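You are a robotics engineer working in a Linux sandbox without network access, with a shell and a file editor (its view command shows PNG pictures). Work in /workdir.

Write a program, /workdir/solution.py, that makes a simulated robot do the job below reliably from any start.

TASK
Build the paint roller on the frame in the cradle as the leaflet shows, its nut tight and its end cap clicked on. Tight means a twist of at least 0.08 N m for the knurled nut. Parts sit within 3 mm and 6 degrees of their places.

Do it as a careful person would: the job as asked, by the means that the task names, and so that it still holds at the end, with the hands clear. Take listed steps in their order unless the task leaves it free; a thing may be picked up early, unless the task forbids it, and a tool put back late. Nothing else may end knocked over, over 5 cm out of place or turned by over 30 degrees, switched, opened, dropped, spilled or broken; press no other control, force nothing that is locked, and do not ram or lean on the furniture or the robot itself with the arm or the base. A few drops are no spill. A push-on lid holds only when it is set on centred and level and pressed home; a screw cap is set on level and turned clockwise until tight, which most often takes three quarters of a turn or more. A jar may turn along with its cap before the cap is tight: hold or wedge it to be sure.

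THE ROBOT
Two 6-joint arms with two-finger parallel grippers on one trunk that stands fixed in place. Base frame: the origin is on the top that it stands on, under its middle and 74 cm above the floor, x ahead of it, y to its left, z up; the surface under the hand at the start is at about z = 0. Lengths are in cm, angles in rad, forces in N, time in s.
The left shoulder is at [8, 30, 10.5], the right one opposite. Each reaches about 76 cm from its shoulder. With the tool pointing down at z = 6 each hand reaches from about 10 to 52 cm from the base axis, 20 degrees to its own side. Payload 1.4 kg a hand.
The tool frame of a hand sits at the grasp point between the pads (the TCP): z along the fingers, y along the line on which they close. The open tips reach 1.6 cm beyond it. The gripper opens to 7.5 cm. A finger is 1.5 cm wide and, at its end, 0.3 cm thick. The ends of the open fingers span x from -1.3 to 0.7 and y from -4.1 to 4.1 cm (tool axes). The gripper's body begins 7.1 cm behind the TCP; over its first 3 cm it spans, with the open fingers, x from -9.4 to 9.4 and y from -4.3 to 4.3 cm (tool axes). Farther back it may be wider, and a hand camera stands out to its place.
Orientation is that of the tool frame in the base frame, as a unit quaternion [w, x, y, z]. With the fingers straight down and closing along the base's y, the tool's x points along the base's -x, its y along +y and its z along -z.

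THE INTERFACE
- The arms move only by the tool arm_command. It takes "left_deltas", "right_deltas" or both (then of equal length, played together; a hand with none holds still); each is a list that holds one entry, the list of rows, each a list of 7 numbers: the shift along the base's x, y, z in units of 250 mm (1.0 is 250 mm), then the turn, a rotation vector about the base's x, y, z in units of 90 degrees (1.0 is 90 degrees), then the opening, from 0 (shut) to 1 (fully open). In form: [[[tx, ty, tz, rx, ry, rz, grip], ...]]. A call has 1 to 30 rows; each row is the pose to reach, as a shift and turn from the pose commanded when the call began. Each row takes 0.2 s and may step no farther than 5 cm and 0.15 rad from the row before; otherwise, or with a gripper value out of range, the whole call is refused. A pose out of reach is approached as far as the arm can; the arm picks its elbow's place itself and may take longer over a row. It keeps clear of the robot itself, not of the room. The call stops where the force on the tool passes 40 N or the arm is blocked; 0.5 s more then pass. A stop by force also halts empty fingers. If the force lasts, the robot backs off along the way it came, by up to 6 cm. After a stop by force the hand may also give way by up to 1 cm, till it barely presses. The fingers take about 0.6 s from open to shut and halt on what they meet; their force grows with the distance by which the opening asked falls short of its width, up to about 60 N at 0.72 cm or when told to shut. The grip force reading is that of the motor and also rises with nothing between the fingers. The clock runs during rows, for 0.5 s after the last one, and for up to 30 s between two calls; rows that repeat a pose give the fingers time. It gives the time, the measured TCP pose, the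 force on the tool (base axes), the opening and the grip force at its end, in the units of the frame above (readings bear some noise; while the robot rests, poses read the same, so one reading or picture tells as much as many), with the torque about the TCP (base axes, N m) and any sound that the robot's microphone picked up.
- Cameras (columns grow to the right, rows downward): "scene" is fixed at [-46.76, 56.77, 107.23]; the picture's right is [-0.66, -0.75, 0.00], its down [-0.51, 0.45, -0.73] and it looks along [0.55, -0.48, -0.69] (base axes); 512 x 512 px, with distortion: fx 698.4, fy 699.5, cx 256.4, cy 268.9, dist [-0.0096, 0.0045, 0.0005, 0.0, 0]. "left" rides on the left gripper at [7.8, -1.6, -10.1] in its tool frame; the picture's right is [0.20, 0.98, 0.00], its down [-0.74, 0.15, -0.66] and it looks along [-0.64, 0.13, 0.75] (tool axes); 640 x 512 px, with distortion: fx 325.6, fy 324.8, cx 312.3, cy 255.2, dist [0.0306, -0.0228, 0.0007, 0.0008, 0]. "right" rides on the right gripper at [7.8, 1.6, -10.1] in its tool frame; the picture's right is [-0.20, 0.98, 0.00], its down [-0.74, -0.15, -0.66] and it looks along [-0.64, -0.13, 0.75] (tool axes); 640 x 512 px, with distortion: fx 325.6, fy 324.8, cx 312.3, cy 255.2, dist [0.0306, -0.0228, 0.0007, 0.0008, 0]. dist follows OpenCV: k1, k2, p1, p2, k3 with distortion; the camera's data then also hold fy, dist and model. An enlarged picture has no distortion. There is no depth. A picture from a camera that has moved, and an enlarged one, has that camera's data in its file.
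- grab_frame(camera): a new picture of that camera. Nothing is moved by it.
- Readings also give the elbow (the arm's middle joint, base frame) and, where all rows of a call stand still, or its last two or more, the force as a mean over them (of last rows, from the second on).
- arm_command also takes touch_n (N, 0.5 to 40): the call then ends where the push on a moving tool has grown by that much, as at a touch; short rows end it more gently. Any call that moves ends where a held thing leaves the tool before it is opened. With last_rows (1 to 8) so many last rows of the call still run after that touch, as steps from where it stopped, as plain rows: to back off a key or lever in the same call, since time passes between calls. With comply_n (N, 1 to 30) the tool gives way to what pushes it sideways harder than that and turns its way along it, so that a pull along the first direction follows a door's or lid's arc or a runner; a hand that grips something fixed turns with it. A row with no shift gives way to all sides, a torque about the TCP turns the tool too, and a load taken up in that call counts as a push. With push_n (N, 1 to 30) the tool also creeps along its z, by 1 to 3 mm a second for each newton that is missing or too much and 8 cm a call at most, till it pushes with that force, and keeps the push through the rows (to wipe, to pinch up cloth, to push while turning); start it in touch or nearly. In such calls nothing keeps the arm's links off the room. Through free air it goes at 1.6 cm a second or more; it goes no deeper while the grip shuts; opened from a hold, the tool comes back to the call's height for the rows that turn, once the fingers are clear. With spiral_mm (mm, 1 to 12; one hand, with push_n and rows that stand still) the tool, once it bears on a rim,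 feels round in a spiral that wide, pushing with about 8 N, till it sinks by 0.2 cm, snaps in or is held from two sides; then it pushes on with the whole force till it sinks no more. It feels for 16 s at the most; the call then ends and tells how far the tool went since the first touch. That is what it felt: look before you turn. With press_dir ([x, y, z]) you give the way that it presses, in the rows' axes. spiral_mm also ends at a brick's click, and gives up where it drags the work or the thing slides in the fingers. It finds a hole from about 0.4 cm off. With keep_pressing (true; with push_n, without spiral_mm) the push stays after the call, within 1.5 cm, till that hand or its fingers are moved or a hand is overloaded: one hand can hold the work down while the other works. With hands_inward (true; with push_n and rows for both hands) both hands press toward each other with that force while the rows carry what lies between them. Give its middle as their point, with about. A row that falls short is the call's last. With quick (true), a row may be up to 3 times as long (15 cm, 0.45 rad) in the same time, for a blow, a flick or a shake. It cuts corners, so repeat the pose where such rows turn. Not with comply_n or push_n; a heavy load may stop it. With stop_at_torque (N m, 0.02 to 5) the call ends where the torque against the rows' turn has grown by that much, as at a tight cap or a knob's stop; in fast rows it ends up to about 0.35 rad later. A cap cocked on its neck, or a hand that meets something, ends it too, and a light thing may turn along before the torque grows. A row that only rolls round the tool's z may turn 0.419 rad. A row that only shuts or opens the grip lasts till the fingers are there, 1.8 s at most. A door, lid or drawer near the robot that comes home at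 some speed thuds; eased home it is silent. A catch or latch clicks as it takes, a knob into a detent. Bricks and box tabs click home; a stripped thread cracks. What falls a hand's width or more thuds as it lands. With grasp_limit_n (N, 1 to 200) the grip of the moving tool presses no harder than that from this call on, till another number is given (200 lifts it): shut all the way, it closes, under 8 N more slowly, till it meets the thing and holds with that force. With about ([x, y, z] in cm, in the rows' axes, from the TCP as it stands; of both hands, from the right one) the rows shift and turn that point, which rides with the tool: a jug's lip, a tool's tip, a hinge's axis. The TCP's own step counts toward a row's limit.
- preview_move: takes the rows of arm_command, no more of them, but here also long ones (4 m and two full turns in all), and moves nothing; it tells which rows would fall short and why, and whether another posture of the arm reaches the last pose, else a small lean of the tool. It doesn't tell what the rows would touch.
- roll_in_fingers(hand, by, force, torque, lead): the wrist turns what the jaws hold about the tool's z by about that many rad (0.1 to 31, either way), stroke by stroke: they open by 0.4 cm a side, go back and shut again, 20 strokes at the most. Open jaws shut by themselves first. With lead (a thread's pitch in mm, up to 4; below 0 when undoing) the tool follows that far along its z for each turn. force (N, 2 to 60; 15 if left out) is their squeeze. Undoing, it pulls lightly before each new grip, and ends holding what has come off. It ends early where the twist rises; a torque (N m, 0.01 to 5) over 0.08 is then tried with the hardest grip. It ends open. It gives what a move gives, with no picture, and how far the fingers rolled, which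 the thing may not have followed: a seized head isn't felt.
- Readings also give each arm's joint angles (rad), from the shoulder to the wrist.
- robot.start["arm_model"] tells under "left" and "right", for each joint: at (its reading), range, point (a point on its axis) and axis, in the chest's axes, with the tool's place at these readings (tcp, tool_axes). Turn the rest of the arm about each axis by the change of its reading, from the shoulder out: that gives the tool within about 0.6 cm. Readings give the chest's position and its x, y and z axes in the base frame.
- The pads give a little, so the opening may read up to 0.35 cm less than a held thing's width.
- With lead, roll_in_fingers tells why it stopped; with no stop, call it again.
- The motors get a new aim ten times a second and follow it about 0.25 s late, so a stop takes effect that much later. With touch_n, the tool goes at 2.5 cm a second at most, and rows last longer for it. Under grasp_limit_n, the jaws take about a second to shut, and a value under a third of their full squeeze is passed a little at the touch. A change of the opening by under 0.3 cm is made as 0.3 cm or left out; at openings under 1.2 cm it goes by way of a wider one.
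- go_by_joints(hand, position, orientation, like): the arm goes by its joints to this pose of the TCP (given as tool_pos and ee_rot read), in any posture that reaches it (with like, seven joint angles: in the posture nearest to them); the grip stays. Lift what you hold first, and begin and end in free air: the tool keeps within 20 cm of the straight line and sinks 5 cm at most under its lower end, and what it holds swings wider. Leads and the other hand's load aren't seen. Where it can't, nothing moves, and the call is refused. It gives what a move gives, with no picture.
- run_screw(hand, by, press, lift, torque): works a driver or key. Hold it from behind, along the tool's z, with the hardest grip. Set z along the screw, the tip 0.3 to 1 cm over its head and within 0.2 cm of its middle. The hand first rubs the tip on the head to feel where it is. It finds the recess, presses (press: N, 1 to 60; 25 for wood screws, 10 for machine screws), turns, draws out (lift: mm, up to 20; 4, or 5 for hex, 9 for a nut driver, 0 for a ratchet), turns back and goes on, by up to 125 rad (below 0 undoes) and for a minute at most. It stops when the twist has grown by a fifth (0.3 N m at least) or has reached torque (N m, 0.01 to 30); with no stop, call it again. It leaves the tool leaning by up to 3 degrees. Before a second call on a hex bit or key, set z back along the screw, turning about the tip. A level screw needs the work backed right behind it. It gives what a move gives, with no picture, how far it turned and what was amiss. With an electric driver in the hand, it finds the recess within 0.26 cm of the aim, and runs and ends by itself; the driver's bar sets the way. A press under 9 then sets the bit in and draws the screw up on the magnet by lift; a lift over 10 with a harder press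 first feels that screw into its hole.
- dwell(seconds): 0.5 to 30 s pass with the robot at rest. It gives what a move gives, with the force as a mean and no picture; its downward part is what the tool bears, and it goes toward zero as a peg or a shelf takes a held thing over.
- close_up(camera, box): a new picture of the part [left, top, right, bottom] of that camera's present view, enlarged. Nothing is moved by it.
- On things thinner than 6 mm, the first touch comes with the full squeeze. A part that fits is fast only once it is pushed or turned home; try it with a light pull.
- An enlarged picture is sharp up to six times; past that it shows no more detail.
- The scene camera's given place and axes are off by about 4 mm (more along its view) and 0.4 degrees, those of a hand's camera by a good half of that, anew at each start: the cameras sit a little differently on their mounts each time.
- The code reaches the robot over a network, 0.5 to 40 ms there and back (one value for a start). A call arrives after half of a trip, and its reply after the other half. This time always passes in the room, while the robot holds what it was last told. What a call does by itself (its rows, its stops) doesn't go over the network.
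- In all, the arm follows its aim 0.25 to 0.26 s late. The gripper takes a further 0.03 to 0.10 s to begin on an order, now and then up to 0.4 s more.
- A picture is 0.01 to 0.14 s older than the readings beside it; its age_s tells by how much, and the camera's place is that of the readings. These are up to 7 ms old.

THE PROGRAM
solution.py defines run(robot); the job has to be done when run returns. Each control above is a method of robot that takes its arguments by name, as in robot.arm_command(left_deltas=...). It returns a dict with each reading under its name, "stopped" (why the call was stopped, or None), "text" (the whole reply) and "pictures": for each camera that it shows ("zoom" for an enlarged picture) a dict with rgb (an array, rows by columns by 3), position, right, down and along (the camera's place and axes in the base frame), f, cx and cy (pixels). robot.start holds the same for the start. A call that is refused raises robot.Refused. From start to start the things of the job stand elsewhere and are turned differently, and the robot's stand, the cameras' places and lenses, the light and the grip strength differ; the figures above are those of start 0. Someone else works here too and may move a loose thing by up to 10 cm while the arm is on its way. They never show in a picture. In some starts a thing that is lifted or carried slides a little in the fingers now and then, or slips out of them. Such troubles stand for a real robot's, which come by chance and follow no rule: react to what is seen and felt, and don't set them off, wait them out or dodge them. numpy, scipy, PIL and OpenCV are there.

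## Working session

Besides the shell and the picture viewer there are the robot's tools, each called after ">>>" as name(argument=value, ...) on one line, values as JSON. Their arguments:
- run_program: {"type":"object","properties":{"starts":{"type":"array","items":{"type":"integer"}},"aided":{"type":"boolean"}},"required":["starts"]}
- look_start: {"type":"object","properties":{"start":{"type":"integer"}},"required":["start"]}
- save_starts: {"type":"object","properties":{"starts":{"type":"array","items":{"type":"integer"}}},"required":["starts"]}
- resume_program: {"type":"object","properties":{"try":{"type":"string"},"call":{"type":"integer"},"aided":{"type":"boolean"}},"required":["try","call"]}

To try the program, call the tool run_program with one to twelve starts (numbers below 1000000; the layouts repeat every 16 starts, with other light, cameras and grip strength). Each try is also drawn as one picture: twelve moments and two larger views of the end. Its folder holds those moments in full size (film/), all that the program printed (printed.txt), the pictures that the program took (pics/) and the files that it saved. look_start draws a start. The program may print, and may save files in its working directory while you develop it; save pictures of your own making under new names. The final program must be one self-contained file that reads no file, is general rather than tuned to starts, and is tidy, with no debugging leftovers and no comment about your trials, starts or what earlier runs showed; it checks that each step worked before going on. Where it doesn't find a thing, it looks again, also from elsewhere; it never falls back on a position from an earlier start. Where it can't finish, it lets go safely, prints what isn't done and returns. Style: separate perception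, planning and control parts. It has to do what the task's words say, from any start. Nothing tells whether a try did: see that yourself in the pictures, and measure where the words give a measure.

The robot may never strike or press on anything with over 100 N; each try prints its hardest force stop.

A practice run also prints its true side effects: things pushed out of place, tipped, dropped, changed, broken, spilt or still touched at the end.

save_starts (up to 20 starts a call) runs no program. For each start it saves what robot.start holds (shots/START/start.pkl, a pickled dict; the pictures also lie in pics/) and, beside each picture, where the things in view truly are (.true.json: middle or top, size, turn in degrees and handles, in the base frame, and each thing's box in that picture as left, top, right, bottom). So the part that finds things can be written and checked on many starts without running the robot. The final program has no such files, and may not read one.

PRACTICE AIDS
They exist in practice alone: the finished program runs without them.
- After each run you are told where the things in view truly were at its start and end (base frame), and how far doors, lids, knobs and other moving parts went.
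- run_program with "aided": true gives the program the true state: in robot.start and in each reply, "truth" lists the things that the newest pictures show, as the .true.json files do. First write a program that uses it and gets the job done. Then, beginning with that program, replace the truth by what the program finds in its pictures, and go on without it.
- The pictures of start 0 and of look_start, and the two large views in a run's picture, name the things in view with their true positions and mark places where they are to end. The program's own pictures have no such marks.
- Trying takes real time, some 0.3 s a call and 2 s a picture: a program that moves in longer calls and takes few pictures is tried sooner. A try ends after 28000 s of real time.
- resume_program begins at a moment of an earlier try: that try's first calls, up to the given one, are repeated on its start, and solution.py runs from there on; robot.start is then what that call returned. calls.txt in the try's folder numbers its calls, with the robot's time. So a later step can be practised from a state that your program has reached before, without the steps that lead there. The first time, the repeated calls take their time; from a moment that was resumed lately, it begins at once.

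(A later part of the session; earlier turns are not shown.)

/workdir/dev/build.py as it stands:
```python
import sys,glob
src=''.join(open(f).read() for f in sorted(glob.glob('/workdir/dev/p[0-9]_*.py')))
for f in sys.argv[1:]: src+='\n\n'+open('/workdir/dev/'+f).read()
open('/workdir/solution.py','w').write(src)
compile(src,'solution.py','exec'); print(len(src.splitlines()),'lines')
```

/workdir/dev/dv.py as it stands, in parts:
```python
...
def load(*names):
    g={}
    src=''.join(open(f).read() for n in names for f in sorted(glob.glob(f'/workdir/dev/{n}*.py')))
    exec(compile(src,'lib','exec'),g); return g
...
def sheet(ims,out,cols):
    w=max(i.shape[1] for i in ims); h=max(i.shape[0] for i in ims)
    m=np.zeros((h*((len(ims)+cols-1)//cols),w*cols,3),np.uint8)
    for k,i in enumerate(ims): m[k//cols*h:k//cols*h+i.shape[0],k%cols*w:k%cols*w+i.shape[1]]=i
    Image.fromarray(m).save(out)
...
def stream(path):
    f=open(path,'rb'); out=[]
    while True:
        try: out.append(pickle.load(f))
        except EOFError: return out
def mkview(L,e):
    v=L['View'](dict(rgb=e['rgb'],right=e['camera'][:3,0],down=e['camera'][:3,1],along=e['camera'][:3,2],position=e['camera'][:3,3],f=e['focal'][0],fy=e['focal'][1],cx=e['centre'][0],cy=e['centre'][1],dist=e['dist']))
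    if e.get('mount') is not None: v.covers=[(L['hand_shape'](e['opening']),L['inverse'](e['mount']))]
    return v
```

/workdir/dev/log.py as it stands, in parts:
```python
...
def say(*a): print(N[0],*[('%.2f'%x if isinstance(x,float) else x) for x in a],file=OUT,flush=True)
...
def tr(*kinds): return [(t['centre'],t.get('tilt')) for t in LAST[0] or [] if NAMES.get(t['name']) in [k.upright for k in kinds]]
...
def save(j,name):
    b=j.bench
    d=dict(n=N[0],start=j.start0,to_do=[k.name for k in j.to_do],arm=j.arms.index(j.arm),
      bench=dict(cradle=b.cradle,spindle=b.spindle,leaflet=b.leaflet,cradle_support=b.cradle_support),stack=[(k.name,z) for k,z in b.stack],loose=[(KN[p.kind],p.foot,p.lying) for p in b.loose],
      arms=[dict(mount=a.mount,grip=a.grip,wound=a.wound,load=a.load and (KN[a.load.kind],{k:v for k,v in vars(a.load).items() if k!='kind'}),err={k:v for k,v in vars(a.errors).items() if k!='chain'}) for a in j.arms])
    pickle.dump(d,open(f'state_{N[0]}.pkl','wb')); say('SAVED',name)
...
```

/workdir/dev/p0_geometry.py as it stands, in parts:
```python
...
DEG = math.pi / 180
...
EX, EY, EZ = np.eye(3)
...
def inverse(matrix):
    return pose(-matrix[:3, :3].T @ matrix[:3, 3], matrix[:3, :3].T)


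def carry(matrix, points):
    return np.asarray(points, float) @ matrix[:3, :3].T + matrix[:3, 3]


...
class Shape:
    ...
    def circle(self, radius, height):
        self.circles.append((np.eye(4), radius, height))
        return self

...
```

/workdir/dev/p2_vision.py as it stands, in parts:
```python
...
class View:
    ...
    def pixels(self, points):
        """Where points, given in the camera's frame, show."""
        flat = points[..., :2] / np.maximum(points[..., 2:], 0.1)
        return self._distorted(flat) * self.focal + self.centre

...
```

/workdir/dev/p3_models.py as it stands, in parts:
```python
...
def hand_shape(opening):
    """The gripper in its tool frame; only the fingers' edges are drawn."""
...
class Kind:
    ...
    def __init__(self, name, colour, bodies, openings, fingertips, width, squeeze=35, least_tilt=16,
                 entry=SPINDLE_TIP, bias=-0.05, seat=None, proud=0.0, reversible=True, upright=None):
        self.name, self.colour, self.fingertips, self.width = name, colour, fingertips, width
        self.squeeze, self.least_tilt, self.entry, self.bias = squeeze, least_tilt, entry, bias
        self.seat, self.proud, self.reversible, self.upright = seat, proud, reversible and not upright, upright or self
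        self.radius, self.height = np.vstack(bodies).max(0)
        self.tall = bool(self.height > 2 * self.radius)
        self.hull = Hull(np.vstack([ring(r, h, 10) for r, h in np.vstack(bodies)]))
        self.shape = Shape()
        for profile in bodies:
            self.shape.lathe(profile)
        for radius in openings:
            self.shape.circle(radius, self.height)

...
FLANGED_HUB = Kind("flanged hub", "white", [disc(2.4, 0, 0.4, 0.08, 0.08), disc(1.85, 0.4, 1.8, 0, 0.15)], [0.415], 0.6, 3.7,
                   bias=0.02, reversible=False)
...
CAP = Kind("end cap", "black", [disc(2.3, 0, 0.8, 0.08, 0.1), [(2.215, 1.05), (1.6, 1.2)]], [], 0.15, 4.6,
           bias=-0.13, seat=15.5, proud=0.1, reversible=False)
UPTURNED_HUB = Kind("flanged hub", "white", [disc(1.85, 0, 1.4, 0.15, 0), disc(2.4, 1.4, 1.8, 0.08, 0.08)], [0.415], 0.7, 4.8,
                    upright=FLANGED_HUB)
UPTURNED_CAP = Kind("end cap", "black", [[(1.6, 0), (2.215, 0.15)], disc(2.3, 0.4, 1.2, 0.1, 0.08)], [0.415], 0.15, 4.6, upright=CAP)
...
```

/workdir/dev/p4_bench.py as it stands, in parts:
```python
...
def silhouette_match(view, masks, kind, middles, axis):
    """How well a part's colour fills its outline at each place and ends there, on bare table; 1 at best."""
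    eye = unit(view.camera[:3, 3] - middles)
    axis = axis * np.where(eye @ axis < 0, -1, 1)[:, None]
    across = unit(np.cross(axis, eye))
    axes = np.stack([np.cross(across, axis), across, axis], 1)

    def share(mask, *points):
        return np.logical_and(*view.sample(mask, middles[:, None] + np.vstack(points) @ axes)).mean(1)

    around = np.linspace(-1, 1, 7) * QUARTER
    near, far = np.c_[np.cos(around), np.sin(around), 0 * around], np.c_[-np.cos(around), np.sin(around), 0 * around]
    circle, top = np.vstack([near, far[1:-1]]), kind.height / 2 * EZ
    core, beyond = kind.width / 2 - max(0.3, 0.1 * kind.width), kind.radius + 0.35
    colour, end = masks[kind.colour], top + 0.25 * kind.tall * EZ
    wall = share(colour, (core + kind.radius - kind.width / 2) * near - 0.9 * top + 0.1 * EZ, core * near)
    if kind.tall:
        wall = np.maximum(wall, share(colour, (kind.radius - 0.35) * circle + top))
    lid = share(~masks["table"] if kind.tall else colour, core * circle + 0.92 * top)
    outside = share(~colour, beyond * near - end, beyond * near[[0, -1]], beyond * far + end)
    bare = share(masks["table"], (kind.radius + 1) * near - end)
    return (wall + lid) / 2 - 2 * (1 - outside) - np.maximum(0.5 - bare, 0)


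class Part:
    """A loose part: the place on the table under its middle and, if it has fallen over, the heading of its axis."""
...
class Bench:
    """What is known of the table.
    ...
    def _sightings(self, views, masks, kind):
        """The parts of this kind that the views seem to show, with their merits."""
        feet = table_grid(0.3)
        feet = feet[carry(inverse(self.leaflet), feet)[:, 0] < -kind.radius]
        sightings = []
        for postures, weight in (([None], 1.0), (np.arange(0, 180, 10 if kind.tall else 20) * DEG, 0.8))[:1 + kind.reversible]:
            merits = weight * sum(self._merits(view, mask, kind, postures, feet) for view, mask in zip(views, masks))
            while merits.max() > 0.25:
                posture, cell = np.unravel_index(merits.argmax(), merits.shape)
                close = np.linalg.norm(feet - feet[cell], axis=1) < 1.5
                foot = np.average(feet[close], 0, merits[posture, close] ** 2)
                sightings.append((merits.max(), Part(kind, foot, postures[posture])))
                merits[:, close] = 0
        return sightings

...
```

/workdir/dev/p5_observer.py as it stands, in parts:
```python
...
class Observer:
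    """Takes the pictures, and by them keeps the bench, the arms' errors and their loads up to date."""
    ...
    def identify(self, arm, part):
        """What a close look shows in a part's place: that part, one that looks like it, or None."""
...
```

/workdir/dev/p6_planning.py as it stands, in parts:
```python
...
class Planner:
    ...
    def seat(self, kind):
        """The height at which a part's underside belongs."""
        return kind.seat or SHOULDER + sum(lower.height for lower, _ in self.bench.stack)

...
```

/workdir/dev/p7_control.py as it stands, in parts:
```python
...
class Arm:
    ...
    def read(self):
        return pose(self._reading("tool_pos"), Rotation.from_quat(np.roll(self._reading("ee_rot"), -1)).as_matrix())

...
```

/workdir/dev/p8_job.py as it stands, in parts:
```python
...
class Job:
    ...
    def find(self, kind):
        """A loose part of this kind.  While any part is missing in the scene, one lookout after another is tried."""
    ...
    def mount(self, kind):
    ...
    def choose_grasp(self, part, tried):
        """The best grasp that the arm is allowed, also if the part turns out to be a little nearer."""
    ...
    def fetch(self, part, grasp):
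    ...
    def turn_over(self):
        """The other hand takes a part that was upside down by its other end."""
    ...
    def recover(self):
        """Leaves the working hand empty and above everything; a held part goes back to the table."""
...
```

```bash
cd /workdir && cat dev/p2_vision.py dev/dv.py dev/show.py dev/m13.py
```

```text
# ======================================================================================
# Perception: pictures and the fitting of shapes to them
# ======================================================================================

class View:
    """One picture with its lens.

    camera is its pose, and doubt holds twists of that of one standard deviation each.
    """

    ORIENTATIONS = 8

    def __init__(self, picture):
        self.rgb = np.asarray(picture["rgb"], np.float32)
        self.size = np.array(self.rgb.shape[1::-1])
        axes = np.array([picture["right"], picture["down"], picture["along"]], float).T
        self.camera = pose(picture["position"], Rotation.from_matrix(axes).as_matrix())
        self.focal = np.array([picture["f"], picture.get("fy", picture["f"])], float)
        self.centre = np.array([picture["cx"], picture["cy"]], float)
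        self.distortion = np.asarray(picture.get("dist", np.zeros(5)), float)
        self.smooth = cv2.GaussianBlur(self.rgb, (0, 0), 0.7)
        self.doubt = np.diag([0.5, 0.5, 1.0, 0.5 * DEG, 0.5 * DEG, 0.5 * DEG])
        self.covers = []

    def doubt_of(self, placed):
        """The camera's doubt as twists of a thing that has this pose in the base frame."""
        return carry_twists(inverse(placed) @ self.camera, self.doubt)

    def pixels(self, points):
        """Where points, given in the camera's frame, show."""
        flat = points[..., :2] / np.maximum(points[..., 2:], 0.1)
        return self._distorted(flat) * self.focal + self.centre

    def sample(self, image, points):
        """The image's values at points of the base frame, and which of these are in the picture."""
        seen = carry(inverse(self.camera), points)
        pixels = self.pixels(seen)
        column, row = np.moveaxis(np.clip(np.round(pixels), 0, self.size - 1).astype(int), -1, 0)
        return image[row, column], self.shows(pixels) & (seen[..., 2] > 2)

    def uncovered(self, points, covers, margin):
        """Which points of the base frame neither the view's own covers nor the given ones hide."""
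        free = np.ones(len(points), bool)
        for shape, placed in [*((shape, self.camera @ placed) for shape, placed in self.covers), *covers]:
            back = inverse(placed)
            free &= ~shape.hides(carry(back, self.camera[:3, 3]), carry(back, points), margin)
        return free

    def _distorted(self, flat):
        k1, k2, p1, p2, _ = self.distortion
        x, y = flat[..., 0], flat[..., 1]
        r2 = np.minimum(x * x + y * y, 2.0)
        gain = 1 + k1 * r2 + k2 * r2 * r2
        return np.stack([x * gain + 2 * p1 * x * y + p2 * (r2 + 2 * x * x),
                         y * gain + 2 * p2 * x * y + p1 * (r2 + 2 * y * y)], -1)

    def shows(self, pixels, margin=0):
        return ((pixels >= margin) & (pixels <= self.size - 1 - margin)).all(-1)

    def box_around(self, point, width):
        """The square of pixels that spans so many cm around a point in the camera's frame."""
        side = np.clip(round(width * self.focal[0] / max(point[2], 1)), 64, self.size.min())
        corner = np.clip(np.round(self.pixels(point) - side / 2), 0, self.size - side)
        return [*corner, *(corner + side)]

    def read(self, image, pixels):
        """The image's values at a two-dimensional array of pixels."""
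        pixels = np.asarray(pixels, np.float32)
        return cv2.remap(image, pixels[..., 0], pixels[..., 1], cv2.INTER_LINEAR, borderMode=cv2.BORDER_REPLICATE)

    @functools.lru_cache(maxsize=5)
    def edge_map(self, blur):
        """Per direction, how near each pixel is to an edge that runs across that direction."""
        dx, dy = (cv2.Sobel(self.smooth, cv2.CV_32F, *order) / 8 for order in ((1, 0), (0, 1)))
        xx, yy, xy = (dx * dx).sum(2), (dy * dy).sum(2), (dx * dy).sum(2)
        strength = np.sqrt(np.hypot(xx - yy, 2 * xy))
        strength = strength / (cv2.GaussianBlur(strength, (0, 0), 3) + 3 * np.median(strength) + 1)
        direction = np.arctan2(2 * xy, xx - yy)
        layers = []
        for k in range(self.ORIENTATIONS):
            agreement = np.maximum(np.cos(direction - 2 * math.pi * k / self.ORIENTATIONS), 0) ** 3
            layer = np.minimum(strength, 1) * agreement
            layer = cv2.dilate(layer, cv2.getStructuringElement(cv2.MORPH_ELLIPSE, (int(blur) // 2 * 2 + 1,) * 2))
            layers.append(cv2.GaussianBlur(layer, (0, 0), blur / 2))
        return np.stack(layers)

    def nearest_edges(self, pixels, normals, reach):
        """Along each normal, the distance to the likeliest edge and that edge's contrast."""
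        spacing = 0.5 if reach < 8 else 1.0
        along = np.arange(-reach - 1.5, reach + 1.51, spacing)
        line = pixels[:, None] + along[None, :, None] * normals[:, None]
        sideways = normals[:, None, ::-1] * [1, -1]
        profile = sum(self.read(self.smooth, line + k * sideways) for k in (-1.5, 0, 1.5)) / 3
        lag = int(1 / spacing)
        slope = np.linalg.norm(profile[:, 2 * lag:] - profile[:, :-2 * lag], axis=2) / 2
        along = along[lag:-lag]
        before, here, after = slope[:, :-2], slope[:, 1:-1], slope[:, 2:]
        merit = np.sqrt(here) * np.exp(-(along[1:-1] / reach) ** 2) * ((here >= before) & (here > after))
        rows, best = np.arange(len(pixels)), merit.argmax(1)
        before, here, after = before[rows, best], here[rows, best], after[rows, best]
        fraction = np.clip((after - before) / np.maximum(2 * (2 * here - before - after), 1e-6), -0.5, 0.5)
        return along[1:-1][best] + fraction * spacing, here * (merit[rows, best] > 0)


class Outline:
    """The edges of a shape that one view shows of it, for a pose of the shape in its camera's frame.

    covers lists (shape, pose in the camera's frame) of things that may stand in front.
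    """

    def __init__(self, view, shape, placed, covers=(), spacing=5):
        self.view = view
        eye = inverse(placed)[:3, 3]
        step = spacing * max(np.linalg.norm(eye), 8) / view.focal[0]
        points, tangents = shape.edges(eye, step)
        seen = carry(placed, points)
        keep = (seen[:, 2] > 2) & view.shows(view.pixels(seen), 3)
        keep &= np.linalg.norm(np.cross(unit(points - eye), tangents), axis=1) > 0.25
        for cover, cover_placed in [*view.covers, *covers]:
            back = inverse(cover_placed)
            keep &= ~cover.hides(back[:3, 3], carry(back, seen), 0.08)
        self.points, self.tangents = points[keep], tangents[keep]

    def drawn(self, placed):
        """The points' pixels and the edges' normals in the picture."""
        pixels = self.view.pixels(carry(placed, self.points))
        ahead = self.view.pixels(carry(placed, self.points + 0.02 * self.tangents))
        return pixels, unit(ahead - pixels)[:, ::-1] * [1, -1]

    def equations(self, placed, reach):
        """Edge misses in pixels, their change with a twist of the shape, and their weights."""
        pixels, normals = self.drawn(placed)
        miss, contrast = self.view.nearest_edges(pixels, normals, reach)
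        x, y, z = carry(placed, self.points).T
        across = np.c_[normals, -(normals[:, 0] * x + normals[:, 1] * y) / z] * (self.view.focal[0] / z)[:, None]
        across = across @ placed[:3, :3]
        return miss, np.c_[across, np.cross(self.points, across)], np.clip((contrast - 1) / 4, 0, 1)

    def support(self, placed, tolerance):
        """The share of the points that lie on an edge of the picture."""
        if len(self.points) == 0:
            return 0.0
        miss, _, weight = self.equations(placed, 3 * tolerance)
        return float(np.mean((np.abs(miss) < tolerance) * np.minimum(2 * weight, 1)))


def refine(view, shape, guess, spread, reaches, covers=(), start=None):
    """Draws a shape's pose onto the edges of a picture.

    guess is the expected pose in the camera's frame; the columns of spread are twists of the
    shape of one standard deviation each.  Returns the pose and the support that it finds.
    """
    placed = guess if start is None else start
    to_sigmas = np.linalg.pinv(spread)
    for reach in reaches:
        outline = Outline(view, shape, placed, covers)
        if len(outline.points) < 8:
            return placed, 0.0
        for _ in range(2):
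            miss, jacobian, weight = outline.equations(placed, reach)
            jacobian = jacobian @ spread
            gone = to_sigmas @ untwist(inverse(guess) @ placed)
            change = np.zeros(len(gone))
            for scale in (reach / 2, reach / 3, reach / 4):
                trust = weight / (1 + ((miss - jacobian @ change) / scale) ** 2) ** 2 / scale ** 2 / 4
                normal = jacobian.T @ (jacobian * trust[:, None]) + np.eye(len(gone))
                change = np.linalg.solve(normal, jacobian.T @ (trust * miss) - gone)
            placed = placed @ twist(spread @ change)
    return placed, outline.support(placed, max(1.0, reaches[-1] / 2.5))


def search(view, shape, guess, spread, blurs, covers=(), patches=(), keep=3):
    """The few poses near the guess that best match a picture's edges, found by sampling.

    patches lists (points of the shape, mask): the match gains where these lie on the mask.
    """
    outline = Outline(view, shape, guess, covers, spacing=10)
    if len(outline.points) < 8:
        return [guess]
    normals = outline.drawn(guess)[1]
    layer = np.round(np.arctan2(normals[:, 1], normals[:, 0]) / math.pi * view.ORIENTATIONS).astype(int) % view.ORIENTATIONS
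    patches = [(points, 0.15 * cv2.GaussianBlur(mask.astype(np.float32), (0, 0), 2)) for points, mask in patches]
    random = np.random.default_rng(0)

    def lookup(samples, points):
        twists = samples @ spread.T
        turned = Rotation.from_rotvec(twists[:, 3:]).as_matrix()
        moved = points @ (guess[:3, :3] @ turned).transpose(0, 2, 1) + carry(guess, twists[:, :3])[:, None]
        pixels = np.clip(np.round(view.pixels(moved)), 0, view.size - 1).astype(int)
        return pixels[..., 1], pixels[..., 0]

    def merit(samples, blur):
        value = view.edge_map(blur)[(layer, *lookup(samples, outline.points))].mean(1)
        for points, image in patches:
            value += image[lookup(samples, points)].mean(1)
        return value - 0.002 * (samples ** 2).sum(1)

    samples = random.normal(size=(3000, spread.shape[1])) * 1.2
    for blur in blurs:
        best = samples[np.argsort(-merit(samples, blur))[:40]]
        parents = best[random.integers(len(best), size=(3, 800))]
        samples = np.vstack([best, parents[0] + random.uniform(0.05, 0.6, (800, 1)) * (parents[1] - parents[2])])
    return [guess @ twist(spread @ x) for x in samples[np.argsort(-merit(samples, blurs[-1]))[:keep * 8:8]]]


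def fit(view, shape, expected, spread, covers=(), patches=()):
    """A shape's pose in the base frame, found near the expected one, and its support in the picture."""
    to_camera = inverse(view.camera)
    guess, covers = to_camera @ expected, [(cover, to_camera @ placed) for cover, placed in covers]
    outline = Outline(view, shape, guess, covers, spacing=10)
    if len(outline.points) < 8:
        return expected, 0.0
    pixels = outline.drawn(guess)[0]
    doubt = math.sqrt(sum(((outline.drawn(guess @ twist(x))[0] - pixels) ** 2).mean() for x in spread.T))
    blurs = [blur for blur in (20, 12, 12, 8, 8, 5, 5) if blur < max(doubt, 6)] + [3]
    reaches = (8, 6, 4, 3.5) if view.focal[0] > 900 else (6, 4, 3, 2.5)
    fits = [refine(view, shape, guess, spread, reaches, covers, start)
            for start in search(view, shape, guess, spread, blurs, covers, patches)]
    placed, support = max(fits, key=lambda found: found[1])
    return view.camera @ placed, support


def spread_about(frame, shift, angle):
    """Twists of one standard deviation along and about the axes of a frame, given in the shape's."""
    axes, origin = frame[:3, :3].T, frame[:3, 3]
    shifts = [np.r_[s * axis, 0, 0, 0] for s, axis in zip(np.broadcast_to(shift, 3), axes) if s]
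    turns = [a * np.r_[np.cross(origin, axis), axis] for a, axis in zip(np.broadcast_to(angle, 3), axes) if a]
    return np.array(shifts + turns).T
import pickle,glob,json,time,os
import numpy as np, cv2
from PIL import Image
np.set_printoptions(precision=3,suppress=True,linewidth=170)
def load(*names):
    g={}
    src=''.join(open(f).read() for n in names for f in sorted(glob.glob(f'/workdir/dev/{n}*.py')))
    exec(compile(src,'lib','exec'),g); return g
def overlay(view,items,scale=2,crop=None,label=''):
    im=cv2.resize(view.rgb.clip(0,255).astype(np.uint8),None,fx=scale,fy=scale,interpolation=cv2.INTER_CUBIC)
    for px,col in items:
        for u,v in px: cv2.circle(im,(int(round(((u+.5)*scale-.5)*8)),int(round(((v+.5)*scale-.5)*8))),8,col,-1,cv2.LINE_AA,3)
    if crop is not None: im=np.ascontiguousarray(im[int(crop[1]*scale):int(crop[3]*scale),int(crop[0]*scale):int(crop[2]*scale)])
    cv2.putText(im,label,(3,14),0,0.5,(255,0,255),1)
    return im
def sheet(ims,out,cols):
    w=max(i.shape[1] for i in ims); h=max(i.shape[0] for i in ims)
    m=np.zeros((h*((len(ims)+cols-1)//cols),w*cols,3),np.uint8)
    for k,i in enumerate(ims): m[k//cols*h:k//cols*h+i.shape[0],k%cols*w:k%cols*w+i.shape[1]]=i
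    Image.fromarray(m).save(out)
def all_edges(L,shape,eye,step):
    h=shape.hides; shape.hides=lambda e,p,m: np.zeros(len(p),bool)
    P,T=shape.edges(eye,step); del shape.hides
    return P,T
def bundle(L,build,D,free,items,iters=5,reach=(3,2.5,2,2,2),sig=0.1,verbose=True):
    """items: dict(view,P,spread,covers,[arg]); refines dims D[free] and poses."""
    D=dict(D); D0=dict(D)
    for it in range(iters):
        cache={}
        def shapes(arg):
            if arg not in cache:
                a=() if arg is None else (arg,)
                cache[arg]=(build(D,*a),[build({**D,k:D[k]+1e-4},*a) for k in free])
            return cache[arg]
        H=np.eye(len(free))/sig**2; b=np.array([(D0[k]-D[k])/sig**2 for k in free]); back=[]; rms=[]
        for e in items:
            S,Sk=shapes(e.get('arg'))
            v,P=e['view'],e['P']; eye=L['inverse'](P)[:3,3]
            o=L['Outline'](v,S,P,e.get('covers',()),spacing=4)
            step=4*max(np.linalg.norm(eye),8)/v.focal[0]
            A,_=all_edges(L,S,eye,step)
            from scipy.spatial import cKDTree
            idx=cKDTree(A).query(o.points)[1]
            r=reach[min(it,len(reach)-1)]*e.get('rs',1)
            miss,J,w=o.equations(P,r)
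            K=np.zeros((len(miss),len(free)))
            for j,s in enumerate(Sk):
                B,_=all_edges(L,s,eye,step)
                if len(B)==len(A): K[:,j]=(J[:,:3]*(B-A)[idx]).sum(1)/1e-4
            w=w/(1+(miss/(r/3))**2)**2/e.get('rs',1)**2
            J=J@e['spread']; g=np.linalg.pinv(e['spread'])@L['untwist'](L['inverse'](e['guess'])@P) if 'guess' in e else np.zeros(J.shape[1])
            N=np.linalg.inv(J.T@(J*w[:,None])+np.eye(J.shape[1])); C=K.T@(J*w[:,None]); bj=J.T@(w*miss)-g
            H+=K.T@(K*w[:,None])-C@N@C.T; b+=K.T@(w*miss)-C@N@bj
            back.append((N,C,bj)); rms.append(np.sqrt((w*miss**2).sum()/w.sum()))
        x=np.linalg.solve(H,b)
        for k,d in zip(free,x): D[k]+=d
        for e,(N,C,bj) in zip(items,back): e['P']=e['P']@L['twist'](e['spread']@N@(bj-C.T@x))
        if verbose: print(it,'rms',np.mean(rms).round(3),'step',np.abs(x).max().round(3))
    sd=np.sqrt(np.diag(np.linalg.inv(H)))
    print(', '.join('%s=%.3f(%d)'%(k,D[k],1000*s) for k,s in zip(free,sd)))
    return D
def stream(path):
    f=open(path,'rb'); out=[]
    while True:
        try: out.append(pickle.load(f))
        except EOFError: return out
def mkview(L,e):
    v=L['View'](dict(rgb=e['rgb'],right=e['camera'][:3,0],down=e['camera'][:3,1],along=e['camera'][:3,2],position=e['camera'][:3,3],f=e['focal'][0],fy=e['focal'][1],cx=e['centre'][0],cy=e['centre'][1],dist=e['dist']))
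    if e.get('mount') is not None: v.covers=[(L['hand_shape'](e['opening']),L['inverse'](e['mount']))]
    return v
# show.py RUNDIR cols n1 n2 ... : overlays of logged fits
import sys; sys.path.insert(0,'/workdir/dev')
from dv import *
L=load('p0','p1','p2','p3'); globals().update(L)
K={k.name:k.shape for k in L.values() if type(k).__name__=='Kind'}; K.update(cradle=CRADLE,spindle=SPINDLE,frame=FRAME)
def view_of(es):
    e=[e for e in es if e['rgb'] is not None][0]; v=mkview(L,dict(e,rgb=cv2.imdecode(e['rgb'],1))); v.covers=[(hand_shape(o),p) for o,p in e['own']]; return v
if __name__=='__main__':
    run=glob.glob(f'/workdir/runs/{sys.argv[1]}*')[0]; ims=[]; vs=stream(run+'/views.pkl')
    for n in sys.argv[3:]:
        es=[e for e in vs if e['n']==int(n)]
        if not es: print('no',n); continue
        v=view_of(es); e=max(es,key=lambda e:e['support']); P=inverse(e['camera'])@e['P']
        items=[(Outline(v,K[e['tag']],P,[(K[c],inverse(e['camera'])@p) for c,p in e['covers']],spacing=12).drawn(P)[0],(255,0,255))] if e['tag'] in K else []
        im=overlay(v,items,1)
        if e['side']!='scene': im=np.ascontiguousarray(im[::-1,::-1])
        cv2.putText(im,'%s %.2f'%(n,e['support']),(3,14),0,0.5,(255,0,255),1); ims.append(im)
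    sheet(ims,'/tmp/a.png',int(sys.argv[2]))
# masks of logged views: run:n ... (crop around the table)
import sys; sys.path.insert(0,'/workdir/dev')
from dv import *
L=load('p0','p1','p2','p3','p4'); globals().update(L); ims=[]
for a in sys.argv[2:]:
    r,n=a.split(':'); run=glob.glob(f'/workdir/runs/{r}')[0]; e=[e for e in stream(run+'/views.pkl') if e['n']==int(n)][0]
    v=mkview(L,dict(e,rgb=cv2.imdecode(e['rgb'],1))); v.covers=[(hand_shape(o),p) for o,p in e['own']]
    m=colour_masks(v); o=np.full(v.rgb.shape,(255,0,255),np.uint8)
    for k,c in dict(table=(150,110,70),black=(0,0,0),white=(255,255,255),green=(0,160,0),yellow=(255,230,0)).items(): o[m[k]]=c
    ims+=[v.rgb.astype(np.uint8),o]
sheet(ims,'/tmp/a.png',int(sys.argv[1]))
```

```bash
cd /workdir && python3 - <<'E'
import re
p='dev/p3_models.py'; s=open(p).read()
s=s.replace("self.tall = bool(self.height > 2 * self.radius)","self.tall, self.hollow = bool(self.height > 2 * self.radius), max(openings, default=0) > 1")
open(p,'w').write(s)
p='dev/p4_bench.py'; s=open(p).read()
s=s.replace("""top + 0.25 * kind.tall * EZ""","top + 0.25 * kind.hollow * EZ")
s=s.replace("""    if kind.tall:
        wall = np""","""    if kind.hollow:
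        wall = np""")
s=s.replace("""masks["table"] if kind.tall else""","""masks["table"] if kind.hollow else""")
open(p,'w').write(s)
E
python3 dev/m15.py hand 4 CAGE,PLAIN_HUB,COLLAR,FLANGED_HUB,NUT,CAP; python3 dev/m15.py scene 2 CAGE,PLAIN_HUB,COLLAR
```

```text
cage 61 hist [38  0  0  0  3 20] false  n>.6: 0 against 0 []
plain hub 66 hist [30  3  3  3  3 24] false 0.80 022_start11:28(34,16L) 0.74 028_start4:40(21,6L) 0.74 025_start10:28(32,13L) n>.6: 6 against 1 ['028_start2:40']
collar 125 hist [59  1  9  3  7 46] false 0.74 028_start15:366(52,26L) 0.74 028_start13:196(47,32L) 0.65 028_start15:259(52,26L) n>.6: 3 against 0 []
flanged hub 56 hist [21  1  2  2  4 26] false 0.70 028_start2:40(29,-7) 0.70 028_start12:41(43,11) 0.70 025_start9:28(25,15) n>.6: 17 against 0 []
nut 75 hist [38  1  2  0 11 23] false 0.39 028_start12:101(37,-11L) 0.37 025_start3:99(42,-5L) 0.32 025_start8:28(42,22) n>.6: 0 against 1 ['028_start1:40']
end cap 120 hist [76  1  1  3  6 33] false 0.26 028_start2:1193(12,-5) n>.6: 0 against 0 []
0.71 s/view
cage 45 hist [ 5  1  0  2  3 34] false  n>.6: 0 against 0 []
plain hub 53 hist [ 6  0  1  4  5 37] false 0.53 028_start12:150(18,12L) 0.52 022_start2:373(24,-33) 0.50 028_start12:505(18,12L) n>.6: 0 against 0 []
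collar 91 hist [18  0  2  5 15 51] false 0.73 025_start9:30(31,14) 0.60 028_start1:43(26,10) 0.49 025_start9:523(30,14L) n>.6: 2 against 0 []
0.75 s/view
```

```bash
cd /workdir && cat > dev/m16.py <<'E'
# show dataset views with marked points: id:x,y ...
import sys; sys.path.insert(0,'/workdir/dev')
from dv import *
L=load('p0','p1','p2','p3','p4'); globals().update(L)
D={d['id']:d for d in pickle.load(open('/workdir/ds.pkl','rb'))}; ims=[]
for a in sys.argv[2:]:
    i,p=a.split('@'); d=D[i]; v=mkview(L,dict(d,rgb=cv2.imdecode(d['rgb'],1)))
    px=v.pixels(carry(inverse(v.camera),[*map(float,p.split(',')),0.8])); im=v.rgb.astype(np.uint8).copy(); cv2.circle(im,tuple(px.astype(int).tolist()),40,(255,0,255),1)
    c=np.clip(px.astype(int)-110,0,v.size-220); ims.append(im[c[1]:c[1]+220,c[0]:c[0]+220])
sheet(ims,'/tmp/a.png',int(sys.argv[1]))
E
python3 dev/m16.py 4 022_start11:28@34,16 028_start4:40@21,6 025_start10:28@32,13 028_start15:366@52,26 028_start13:196@47,32 028_start2:40@29,-7 028_start12:41@43,11 025_start9:30@31,14
```

```text
(no output)
```

View /tmp/a.png

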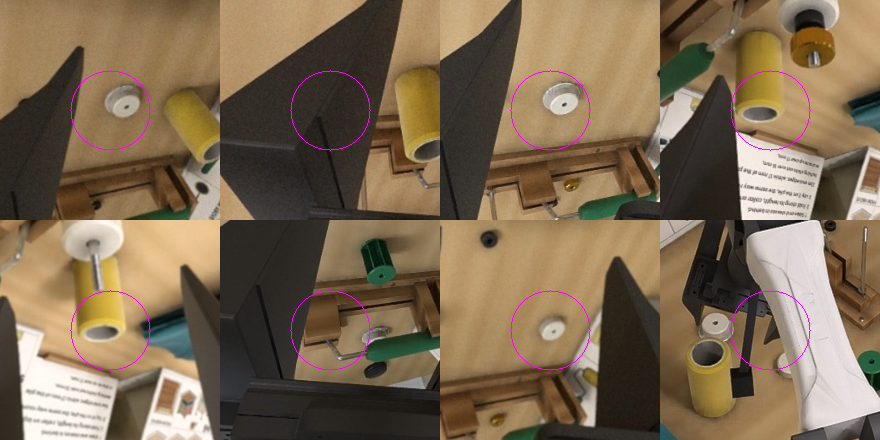

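```bash
cd /workdir && python3 - <<'E'
p='dev/p4_bench.py'; s=open(p).read()
s=s.replace("""        for postures, weight in (([None], 1.0), (np.arange(0, 180, 10 if kind.tall else 20) * DEG, 0.8))[:1 + kind.reversible]:
""","""        lying = (np.arange(0, 180, 10) * DEG, 0.8) if kind.tall else (np.arange(0, 180, 20) * DEG, 0.6)
        for postures, weight in (([None], 1.0), lying)[:1 + kind.reversible]:
""")
open(p,'w').write(s)
E
cat > dev/m17.py <<'E'
# identify on logged first close-ups: m17.py RUNGLOB
import sys; sys.path.insert(0,'/workdir/dev')
from dv import *
L=load('p0','p1','p2','p3','p4','p5'); globals().update(L)
K={k.name:k for k in L.values() if type(k).__name__=='Kind' and k.upright is k}; NM={v:k for k,v in L.items() if type(v).__name__=='Kind'}
for run in sorted(glob.glob('/workdir/runs/'+sys.argv[1])):
    if not os.path.exists(run+'/views.pkl'): continue
    vs=stream(run+'/views.pkl'); lines=open(run+'/out.txt').read().split('\n'); ns=[int(l.split()[0]) for l in lines if ' fetch ' in l]; out=[]
    for n in ns:
        e=next((e for e in vs if e['n']>n and e['tag'] in K and e['rgb'] is not None),None)
        if e is None or e['expected'][2,3]>1 or e['expected'][2,2]<.9: continue
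        v=mkview(L,dict(e,rgb=cv2.imdecode(e['rgb'],1))); v.covers=[(hand_shape(o),p) for o,p in e['own']]
        o=Observer.__new__(Observer); b=o.bench=Bench(); b.cradle=b.spindle=e['covers'][0][1]; o._close_up=lambda *a:v
        kind=K[e['tag']]; sup=[]; f=o._on_table
        def g(view,part,d):
            r=f(view,part,d); sup.append((NM[part.kind][:5]+('' if part.lying is None else 'L'),r[1])); return r
        o._on_table=g; r=o.identify(None,Part(kind,e['expected'][:3,3]*[1,1,0]))
        alt=max(sup[1:],key=lambda s:s[1],default=('',0))
        out.append('%s%s %.2f'%('' if r and r.kind is kind and r.lying is None else '*%d*'%e['n'],*sup[0])+('/%s %.2f'%alt if alt[0] else ''))
    print(run[-11:],'; '.join(out),flush=True)
E
time python3 dev/m17.py '02[58]_*'
```

```text
/025_start0 COLLA 0.81; FLANG 0.88/PLAIN 0.67; CAGE 0.65; PLAIN 0.96/FLANG 0.41; COLLA 0.78; NUT 0.75; SLEEV 0.72; CAP 0.62/UPTUR 0.56
/025_start1 COLLA 0.81; FLANG 0.88/PLAIN 0.66; CAGE 0.73; PLAIN 0.94/FLANG 0.31
025_start10 COLLA 0.74; COLLA 0.74; COLLA 0.74; FLANG 0.89/PLAIN 0.72; CAGE 0.76; PLAIN 0.95/FLANG 0.35; COLLA 0.86; NUT 0.78; SLEEV 0.77; CAP 0.54/UPTUR 0.46
/025_start2 COLLA 0.79
/025_start3 COLLA 0.80; FLANG 0.87/PLAIN 0.61; CAGE 0.69; CAGE 0.69; CAGE 0.69; PLAIN 0.94/FLANG 0.37; COLLA 0.75; NUT 0.75; SLEEV 0.76; SLEEV 0.71; CAP 0.63/UPTUR 0.55
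/025_start4 
/025_start5 COLLA 0.84; FLANG 0.87/PLAIN 0.76; CAGE 0.73; PLAIN 0.96/FLANG 0.39; COLLA 0.79; NUT 0.75; *380*SLEEV 0.25/SLEEVL 0.30; *425*SLEEV 0.25/SLEEVL 0.83; *425*SLEEV 0.25/SLEEVL 0.83; *512*SLEEV 0.32/SLEEVL 0.74; *512*SLEEV 0.32/SLEEVL 0.74; *512*SLEEV 0.32/SLEEVL 0.74; *512*SLEEV 0.32/SLEEVL 0.74; *640*SLEEV 0.31/SLEEVL 0.76; *640*SLEEV 0.31/SLEEVL 0.76; *640*SLEEV 0.31/SLEEVL 0.76; *640*SLEEV 0.31/SLEEVL 0.76; *640*SLEEV 0.31/SLEEVL 0.76; *640*SLEEV 0.31/SLEEVL 0.76
/025_start6 COLLA 0.86; FLANG 0.88/PLAIN 0.70; CAGE 0.80; PLAIN 0.96/FLANG 0.42; COLLA 0.85; NUT 0.81; NUT 0.81; NUT 0.81; SLEEV 0.65; CAP 0.60/UPTUR 0.52
/025_start8 COLLA 0.79; FLANG 0.89/PLAIN 0.62; CAGE 0.74; PLAIN 0.94/FLANG 0.35; COLLA 0.81; NUT 0.74; SLEEV 0.68; CAP 0.56/UPTUR 0.52
/025_start9 COLLA 0.87; FLANG 0.88/PLAIN 0.64; CAGE 0.75; PLAIN 0.96/FLANG 0.39; COLLA 0.81; COLLA 0.81; COLLA 0.81; COLLA 0.78; NUT 0.73; SLEEV 0.68; CAP 0.59/UPTUR 0.49; CAP 0.60/UPTUR 0.50; CAP 0.60/UPTUR 0.50
/028_start1 COLLA 0.81; FLANG 0.89/PLAIN 0.67; CAGE 0.70; PLAIN 0.94/FLANG 0.30; COLLA 0.89; COLLA 0.77; NUT 0.75; SLEEV 0.56/SLEEVL 0.24; CAP 0.54/UPTUR 0.42
028_start12 COLLA 0.84; FLANG 0.89/PLAIN 0.69; CAGE 0.76; PLAIN 0.95/FLANG 0.40; COLLA 0.76; NUT 0.72; SLEEV 0.68; CAP 0.64/UPTUR 0.58; CAP 0.62/UPTUR 0.58
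028_start13 COLLA 0.87; FLANG 0.88/PLAIN 0.75; CAGE 0.76; PLAIN 0.90/FLANG 0.27; COLLA 0.83; NUT 0.72; SLEEV 0.69; CAP 0.63/UPTUR 0.58
028_start14 COLLA 0.82; FLANG 0.87/UPTUR 0.61; CAGE 0.77; PLAIN 0.96/FLANG 0.42; COLLA 0.78; NUT 0.77; SLEEV 0.70; CAP 0.62/UPTUR 0.63
028_start15 COLLA 0.77; FLANG 0.88/PLAIN 0.69; CAGE 0.72; PLAIN 0.97/FLANG 0.37; PLAIN 0.96/FLANG 0.34; PLAIN 0.97/FLANG 0.35; COLLA 0.79; NUT 0.70; *502*SLEEV 0.14/SLEEVL 0.29; SLEEV 0.65/SLEEVL 0.49; SLEEV 0.65/SLEEVL 0.49; SLEEV 0.67; CAP 0.56/UPTUR 0.44
/028_start2 COLLA 0.90; COLLA 0.81; FLANG 0.90/PLAIN 0.70; CAGE 0.69; PLAIN 0.95/FLANG 0.29; COLLA 0.82; NUT 0.75; NUT 0.68; NUT 0.68; NUT 0.68; *1147*SLEEV 0.19/SLEEVL 0.82; SLEEV 0.69; CAP 0.66/UPTUR 0.50
/028_start4 COLLA 0.87; FLANG 0.88/UPTUR 0.70; CAGE 0.71; PLAIN 0.95/FLANG 0.47; COLLA 0.86; NUT 0.71; SLEEV 0.72; CAP 0.61/UPTUR 0.52
real	3m52.811s
user	3m47.051s
sys	0m3.968s
```

```bash
cd /workdir && ls runs | tail -12; grep -H "SAVED end cap\|SAVED flanged" runs/028_*/out.txt; cat dev/p1_kin.py | sed -n 1,75p
```

```text
025_start6
025_start8
025_start9
026_start5
027_start5
028_start1
028_start12
028_start13
028_start14
028_start15
028_start2
028_start4
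runs/028_start1/out.txt:93 SAVED flanged hub
runs/028_start1/out.txt:547 SAVED end cap
runs/028_start12/out.txt:92 SAVED flanged hub
runs/028_start12/out.txt:542 SAVED end cap
runs/028_start13/out.txt:82 SAVED flanged hub
runs/028_start13/out.txt:450 SAVED end cap
runs/028_start14/out.txt:82 SAVED flanged hub
runs/028_start14/out.txt:485 SAVED end cap
runs/028_start15/out.txt:80 SAVED flanged hub
runs/028_start15/out.txt:586 SAVED end cap
runs/028_start2/out.txt:115 SAVED flanged hub
runs/028_start2/out.txt:1252 SAVED end cap
runs/028_start4/out.txt:80 SAVED flanged hub
runs/028_start4/out.txt:445 SAVED end cap


class Chain:
    """An arm's joints, from the model that the robot gives."""

    def __init__(self, model, chest):
        self.real = [i for i, axis in enumerate(model["axis"]) if np.linalg.norm(axis) > 0.5]
        self.axes = unit(np.array(model["axis"])[self.real]) @ chest[:3, :3].T
        self.points = carry(chest, np.array(model["point"])[self.real])
        self.home = np.array(model["at"])[self.real]
        self.limits = np.array(model["range"])[self.real]
        self.tool = chest @ pose(model["tcp"], Rotation.from_matrix(np.transpose(model["tool_axes"])).as_matrix())
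        self.foot = self.points[0, :2]

    def forward(self, angles):
        """The tool's pose, and each joint's axis and a point on it."""
        moved, axes, points = np.eye(4), [], []
        for axis, point, angle in zip(self.axes, self.points, angles - self.home):
            axes.append(moved[:3, :3] @ axis)
            points.append(carry(moved, point))
            rotation = turn(axis * angle)
            moved = moved @ pose(point - rotation @ point, rotation)
        return moved @ self.tool, np.array(axes), np.array(points)

    def jacobian(self, angles):
        """The tool's pose, and its twist in its own axes per radian of each joint."""
        tool, axes, points = self.forward(angles)
        return tool, np.c_[np.cross(axes, tool[:3, 3] - points) @ tool[:3, :3], axes @ tool[:3, :3]].T

    def solve(self, target, near=None):
        """The joint angles for a tool pose, whatever the limits; None if it is too far."""
        if near is None:
            near = self.home.copy()
            bearing = self.bearing(target[:3, 3])
            near[0] += bearing * self.axes[0, 2]
            heading = math.atan2(-target[0, 1], target[1, 1])
            near[5] += math.remainder(heading - bearing, 2 * math.pi) * self.axes[5, 2]
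        angles = np.array(near, float)
        for _ in range(20):
            tool, jacobian = self.jacobian(angles)
            miss = untwist(inverse(tool) @ target)
            if np.abs(miss).max() < 1e-4:
                return angles
            step = np.linalg.lstsq(jacobian, miss, rcond=None)[0]
            angles += step / max(1.0, np.abs(step).max() / 0.5)
        return None

    def nearest(self, target, near, margin):
        """The joint angles within the limits that come nearest to a tool pose; its place counts most."""
        angles, weights = self.limited(near, margin), np.r_[1.0, 1.0, 1.0, 3.0, 3.0, 3.0]
        for _ in range(20):
            tool, jacobian = self.jacobian(angles)
            room = np.clip((self.limits + [margin, -margin]).T - angles, -0.3, 0.3)
            step = lsq_linear(weights[:, None] * jacobian, weights * untwist(inverse(tool) @ target), room, "bvls").x
            angles = angles + step
            if np.abs(step).max() < 1e-4:
                break
        return angles

    def margin(self, angles):
        """How far the joint nearest to its limit is from it."""
        if angles is None:
            return -math.pi
        return min((angles - self.limits[:, 0]).min(), (self.limits[:, 1] - angles).min())

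    def limited(self, angles, margin):
        return np.clip(angles, self.limits[:, 0] + margin, self.limits[:, 1] - margin)

    def bearing(self, point):
        return math.atan2(point[1] - self.foot[1], point[0] - self.foot[0])


class PoseErrors:
    """Learns how an arm's true tool pose differs from the one that it reads.
```

```bash
cd /workdir && cat > dev/r.py <<'E'
def flip(j,kind,up):
    part=j.find(kind); g=j.choose_grasp(part,[]); j.fetch(part,g)
    kind.upright=up
    try: j.turn_over()
    finally: kind.upright=kind
    j.recover(); say('FLIPPED',kind.name,tr(kind)); j.bench.loose[-1].kind=kind
def run(robot):
    j=load(robot,'/workdir/runs/028_start13/state_82.pkl')
    try:
        flip(j,FLANGED_HUB,UPTURNED_HUB); save(j,'hub flipped')
        flip(j,CAP,UPTURNED_CAP); save(j,'cap flipped')
        j.mount(FLANGED_HUB); say('MOUNTED',tr(FLANGED_HUB)); j.bench.stack.append((FLANGED_HUB,j.planner.seat(FLANGED_HUB))); j.to_do.pop(0); j.recover(); save(j,'hub on')
        part=j.find(CAP); g=j.choose_grasp(part,[]); j.fetch(part,g)
    except Exception as e: print('stopped',e); say(traceback.format_exc())
E
python3 dev/build.py log.py r.py
```

```text
1905 lines
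```

>>> resume_program(try="028_start13", call=82, aided=true)

```text
start 13: the program ran to its end; ended at 231 s after 68 calls; force stops 0; side effects: roller cap is still touched; picture: runs/029_start13/film.png
truly, at the start (base frame, cm): spindle collar middle [46.6, 15.3, 0.5], turned -147.0 degrees; spindle collar middle [20.1, -5.5, 0.5], turned -41.0 degrees; flanged roller hub middle [25.4, 19.2, 0.9], turned -96.0 degrees; roller cage middle [14.8, 4.4, 2.4], turned 102.0 degrees; roller sleeve middle [36.3, 15.5, 5.1], turned -39.0 degrees; knurled nut middle [44.6, -25.5, 0.6], turned 133.0 degrees; roller end cap middle [24.3, -23.1, 0.6], turned 112.0 degrees; folded teal t-shirt middle [33.7, 42.5, 3.1], turned -89.0 degrees; folded teal t-shirt middle [34.0, 42.9, 1.0], turned -91.0 degrees; roller frame middle [36.2, 1.0, 9.3], turned 0.0 degrees; leaflet middle [65.5, 2.4, 13.3], turned -89.0 degrees
truly, at the end (base frame, cm): spindle collar middle [24.9, 1.0, 4.4], turned -130.0 degrees; spindle collar middle [20.1, -5.5, 0.5], turned -41.0 degrees; flanged roller hub middle [36.0, -18.9, 0.9], turned 121.0 degrees; roller cage middle [14.8, 4.4, 2.4], turned 102.0 degrees; plain roller hub middle [38.3, -5.5, 0.7], turned -57.0 degrees; roller sleeve middle [36.3, 15.5, 5.1], turned -39.0 degrees; knurled nut middle [44.6, -25.5, 0.6], turned 133.0 degrees; roller end cap middle [24.6, -23.0, 3.8], turned 112.0 degrees; folded teal t-shirt middle [33.7, 42.5, 3.1], turned -89.0 degrees; folded teal t-shirt middle [34.0, 42.9, 1.0], turned -91.0 degrees; roller frame middle [36.1, 1.0, 9.3], turned -1.0 degrees
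stopped the hands find no way to turn it over
```

```bash
cd /workdir && cut -c1-200 runs/029_start13/out.txt | grep -v "fit cradle" | tail -60; python3 - <<'E'
import sys; sys.path.insert(0,'/workdir/dev')
from dv import *
c=stream('/workdir/runs/029_start13/calls.pkl')
for i,(n,k,r) in enumerate(c):
    if n=='arm_command' and 'truth' in r: pass
t=[r['truth'] for n,k,r in c if r.get('truth')][-1]
print([x for x in t if 'flanged' in x['name']])
E
```

```text
99    fit flanged hub 0.85 [ 0.02 -0.01  0.09] [-0.27  0.58 -0.  ]
99    fit flanged hub 0.85 [ 0.02 -0.01  0.09] [-0.27  0.59  0.  ]
99 fetched left 3.56 [ 0.42 -0.01  2.19] [-0.29  0.   -0.96]
99 SAVED turn
102  go left [32.24  1.55 29.11] miss 0.17 margin 36.57
103    fit flanged hub 0.82 [ 0.01 -0.   -0.  ] [-0.07 -0.02 -0.  ]
103    fit flanged hub 0.82 [ 0.01 -0.   -0.  ] [-0.07 -0.02 -0.  ]
106  go right [34.89 -7.61 28.56] miss 0.27 margin 10.24
107    fit up hub 0.86 [ 0.21 -0.42 -1.14] [-1.03 -0.28  0.  ]
107   offered [ 2.8  -0.22 10.01] F [-2.6  0.9 -0.7] [([32.3, 0.1, 28.8], 87)]
109    fit up hub 0.89 [-0.04  0.26  0.01] [0.81 0.14 0.  ]
109   offered [1.18 0.3  5.37] F [ 2.1 -0.5  0.4] [([32.3, 0.1, 28.8], 87)]
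111    fit up hub 0.87 [-0.06  0.06 -0.02] [-0.01 -0.    0.  ]
111   offered [0.73 0.13 3.47] F [ 2.7 -0.4  0.9] [([32.3, 0.1, 28.8], 87)]
113    fit up hub 0.84 [-0.02  0.02 -0.02] [ 0.15  0.04 -0.  ]
113   offered [0.53 0.04 2.32] F [2.8 0.  1. ] [([32.3, 0.1, 28.8], 87)]
115  release F [ 1.3  0.3 -0.5] M 0.04
119  go left [23.11 39.24 21.02] miss 0.26 margin 12.13
120    fit up hub 0.92 [0.03 0.01 0.08] [-0.62  0.08  0.  ]
120    fit up hub 0.93 [0.03 0.01 0.09] [-0.62  0.08  0.  ]
120 SETDOWN
125  go right [ 35.9  -18.19   4.25] miss 0.16 margin 46.19
127  release F [-0.4 -0.1  8. ] M -0.02
129 FLIPPED flanged hub [([36.2, -19.1, 2.9], 179)]
129 SAVED hub flipped
131  go right [ 22.73 -39.13  21.01] miss 0.30 margin 12.58
133   PREVIEW right hand would fall short: row 2, 3, 4 (row 2: the arm would meet the robot's body; short by 1.5 cm and 0.0 rad; no cl
134   PREVIEW right hand would fall short: row 4 (row 4: the arm would meet the robot's body; short by 1.8 cm and 0.0 rad; no clear po
135   PREVIEW right hand would fall short: row 2, 3, 4 (row 2: the arm would meet the robot's body; short by 1.2 cm and 0.0 rad; no cl
136 fetch end cap [ 24.29 -21.95] None [([24.3, -23.1, 0.6], 0)] right aside -15 tilt 16
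139  go right [ 24.06 -21.89   4.92] miss 0.20 margin 37.71
141    fit end cap 0.62 [-0.33 -0.36  0.36] [-0.53  0.12 -0.  ]
141    fit end cap 0.62 [-0.33 -0.36  0.36] [-0.53  0.12 -0.  ]
141    fit up cap 0.52 [-0.63 -0.35  0.44] [-0.33 -0.82 -0.  ]
141   foot end cap [ 23.99 -22.63   0.36] None F 0.80
145    fit end cap 0.68 [ 0.24  0.19 -0.08] [-0.55 -0.25  0.  ]
145    fit end cap 0.67 [ 0.25  0.19 -0.09] [-0.55 -0.28 -0.  ]
145   foot end cap [ 24.23 -22.44   0.28] None F 1.80
147    fit end cap 0.63 [-0.01 -0.   -0.  ] [-0.54 -0.24 -0.  ]
147    fit end cap 0.62 [-0.01 -0.   -0.  ] [-0.54 -0.24 -0.  ]
147   foot end cap [ 24.23 -22.44   0.28] None F 1.10
150    fit end cap 0.62 [-0.02  0.02  0.04] [-0.12  0.12 -0.  ]
150    fit end cap 0.62 [-0.02  0.02  0.04] [-0.11  0.13 -0.  ]
150 fetched right 4.44 [0.31 0.02 1.8 ] [-0.27  0.   -0.96]
150 SAVED turn
150 !! turn_over the hands find no way to turn it over
150 Traceback (most recent call last):
  File "solution.py", line 1902, in run
    flip(j,CAP,UPTURNED_CAP); save(j,'cap flipped')
    ~~~~^^^^^^^^^^^^^^^^^^^^
  File "solution.py", line 1895, in flip
    try: j.turn_over()
         ~~~~~~~~~~~^^
  File "solution.py", line 1823, in g
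    try: r=f(self,*a,**k)
           ~^^^^^^^^^^^^^
  File "solution.py", line 1632, in turn_over
    raise Setback("the hands find no way to turn it over")
<run_path>.Setback: the hands find no way to turn it over

[{'name': 'flanged roller hub', 'centre': [36.0, -18.9, 0.9], 'size': [4.8, 4.8, 1.8], 'yaw': 121.0, 'tilt': 180, 'foot_top_z': [0.0, 1.8]}]
```

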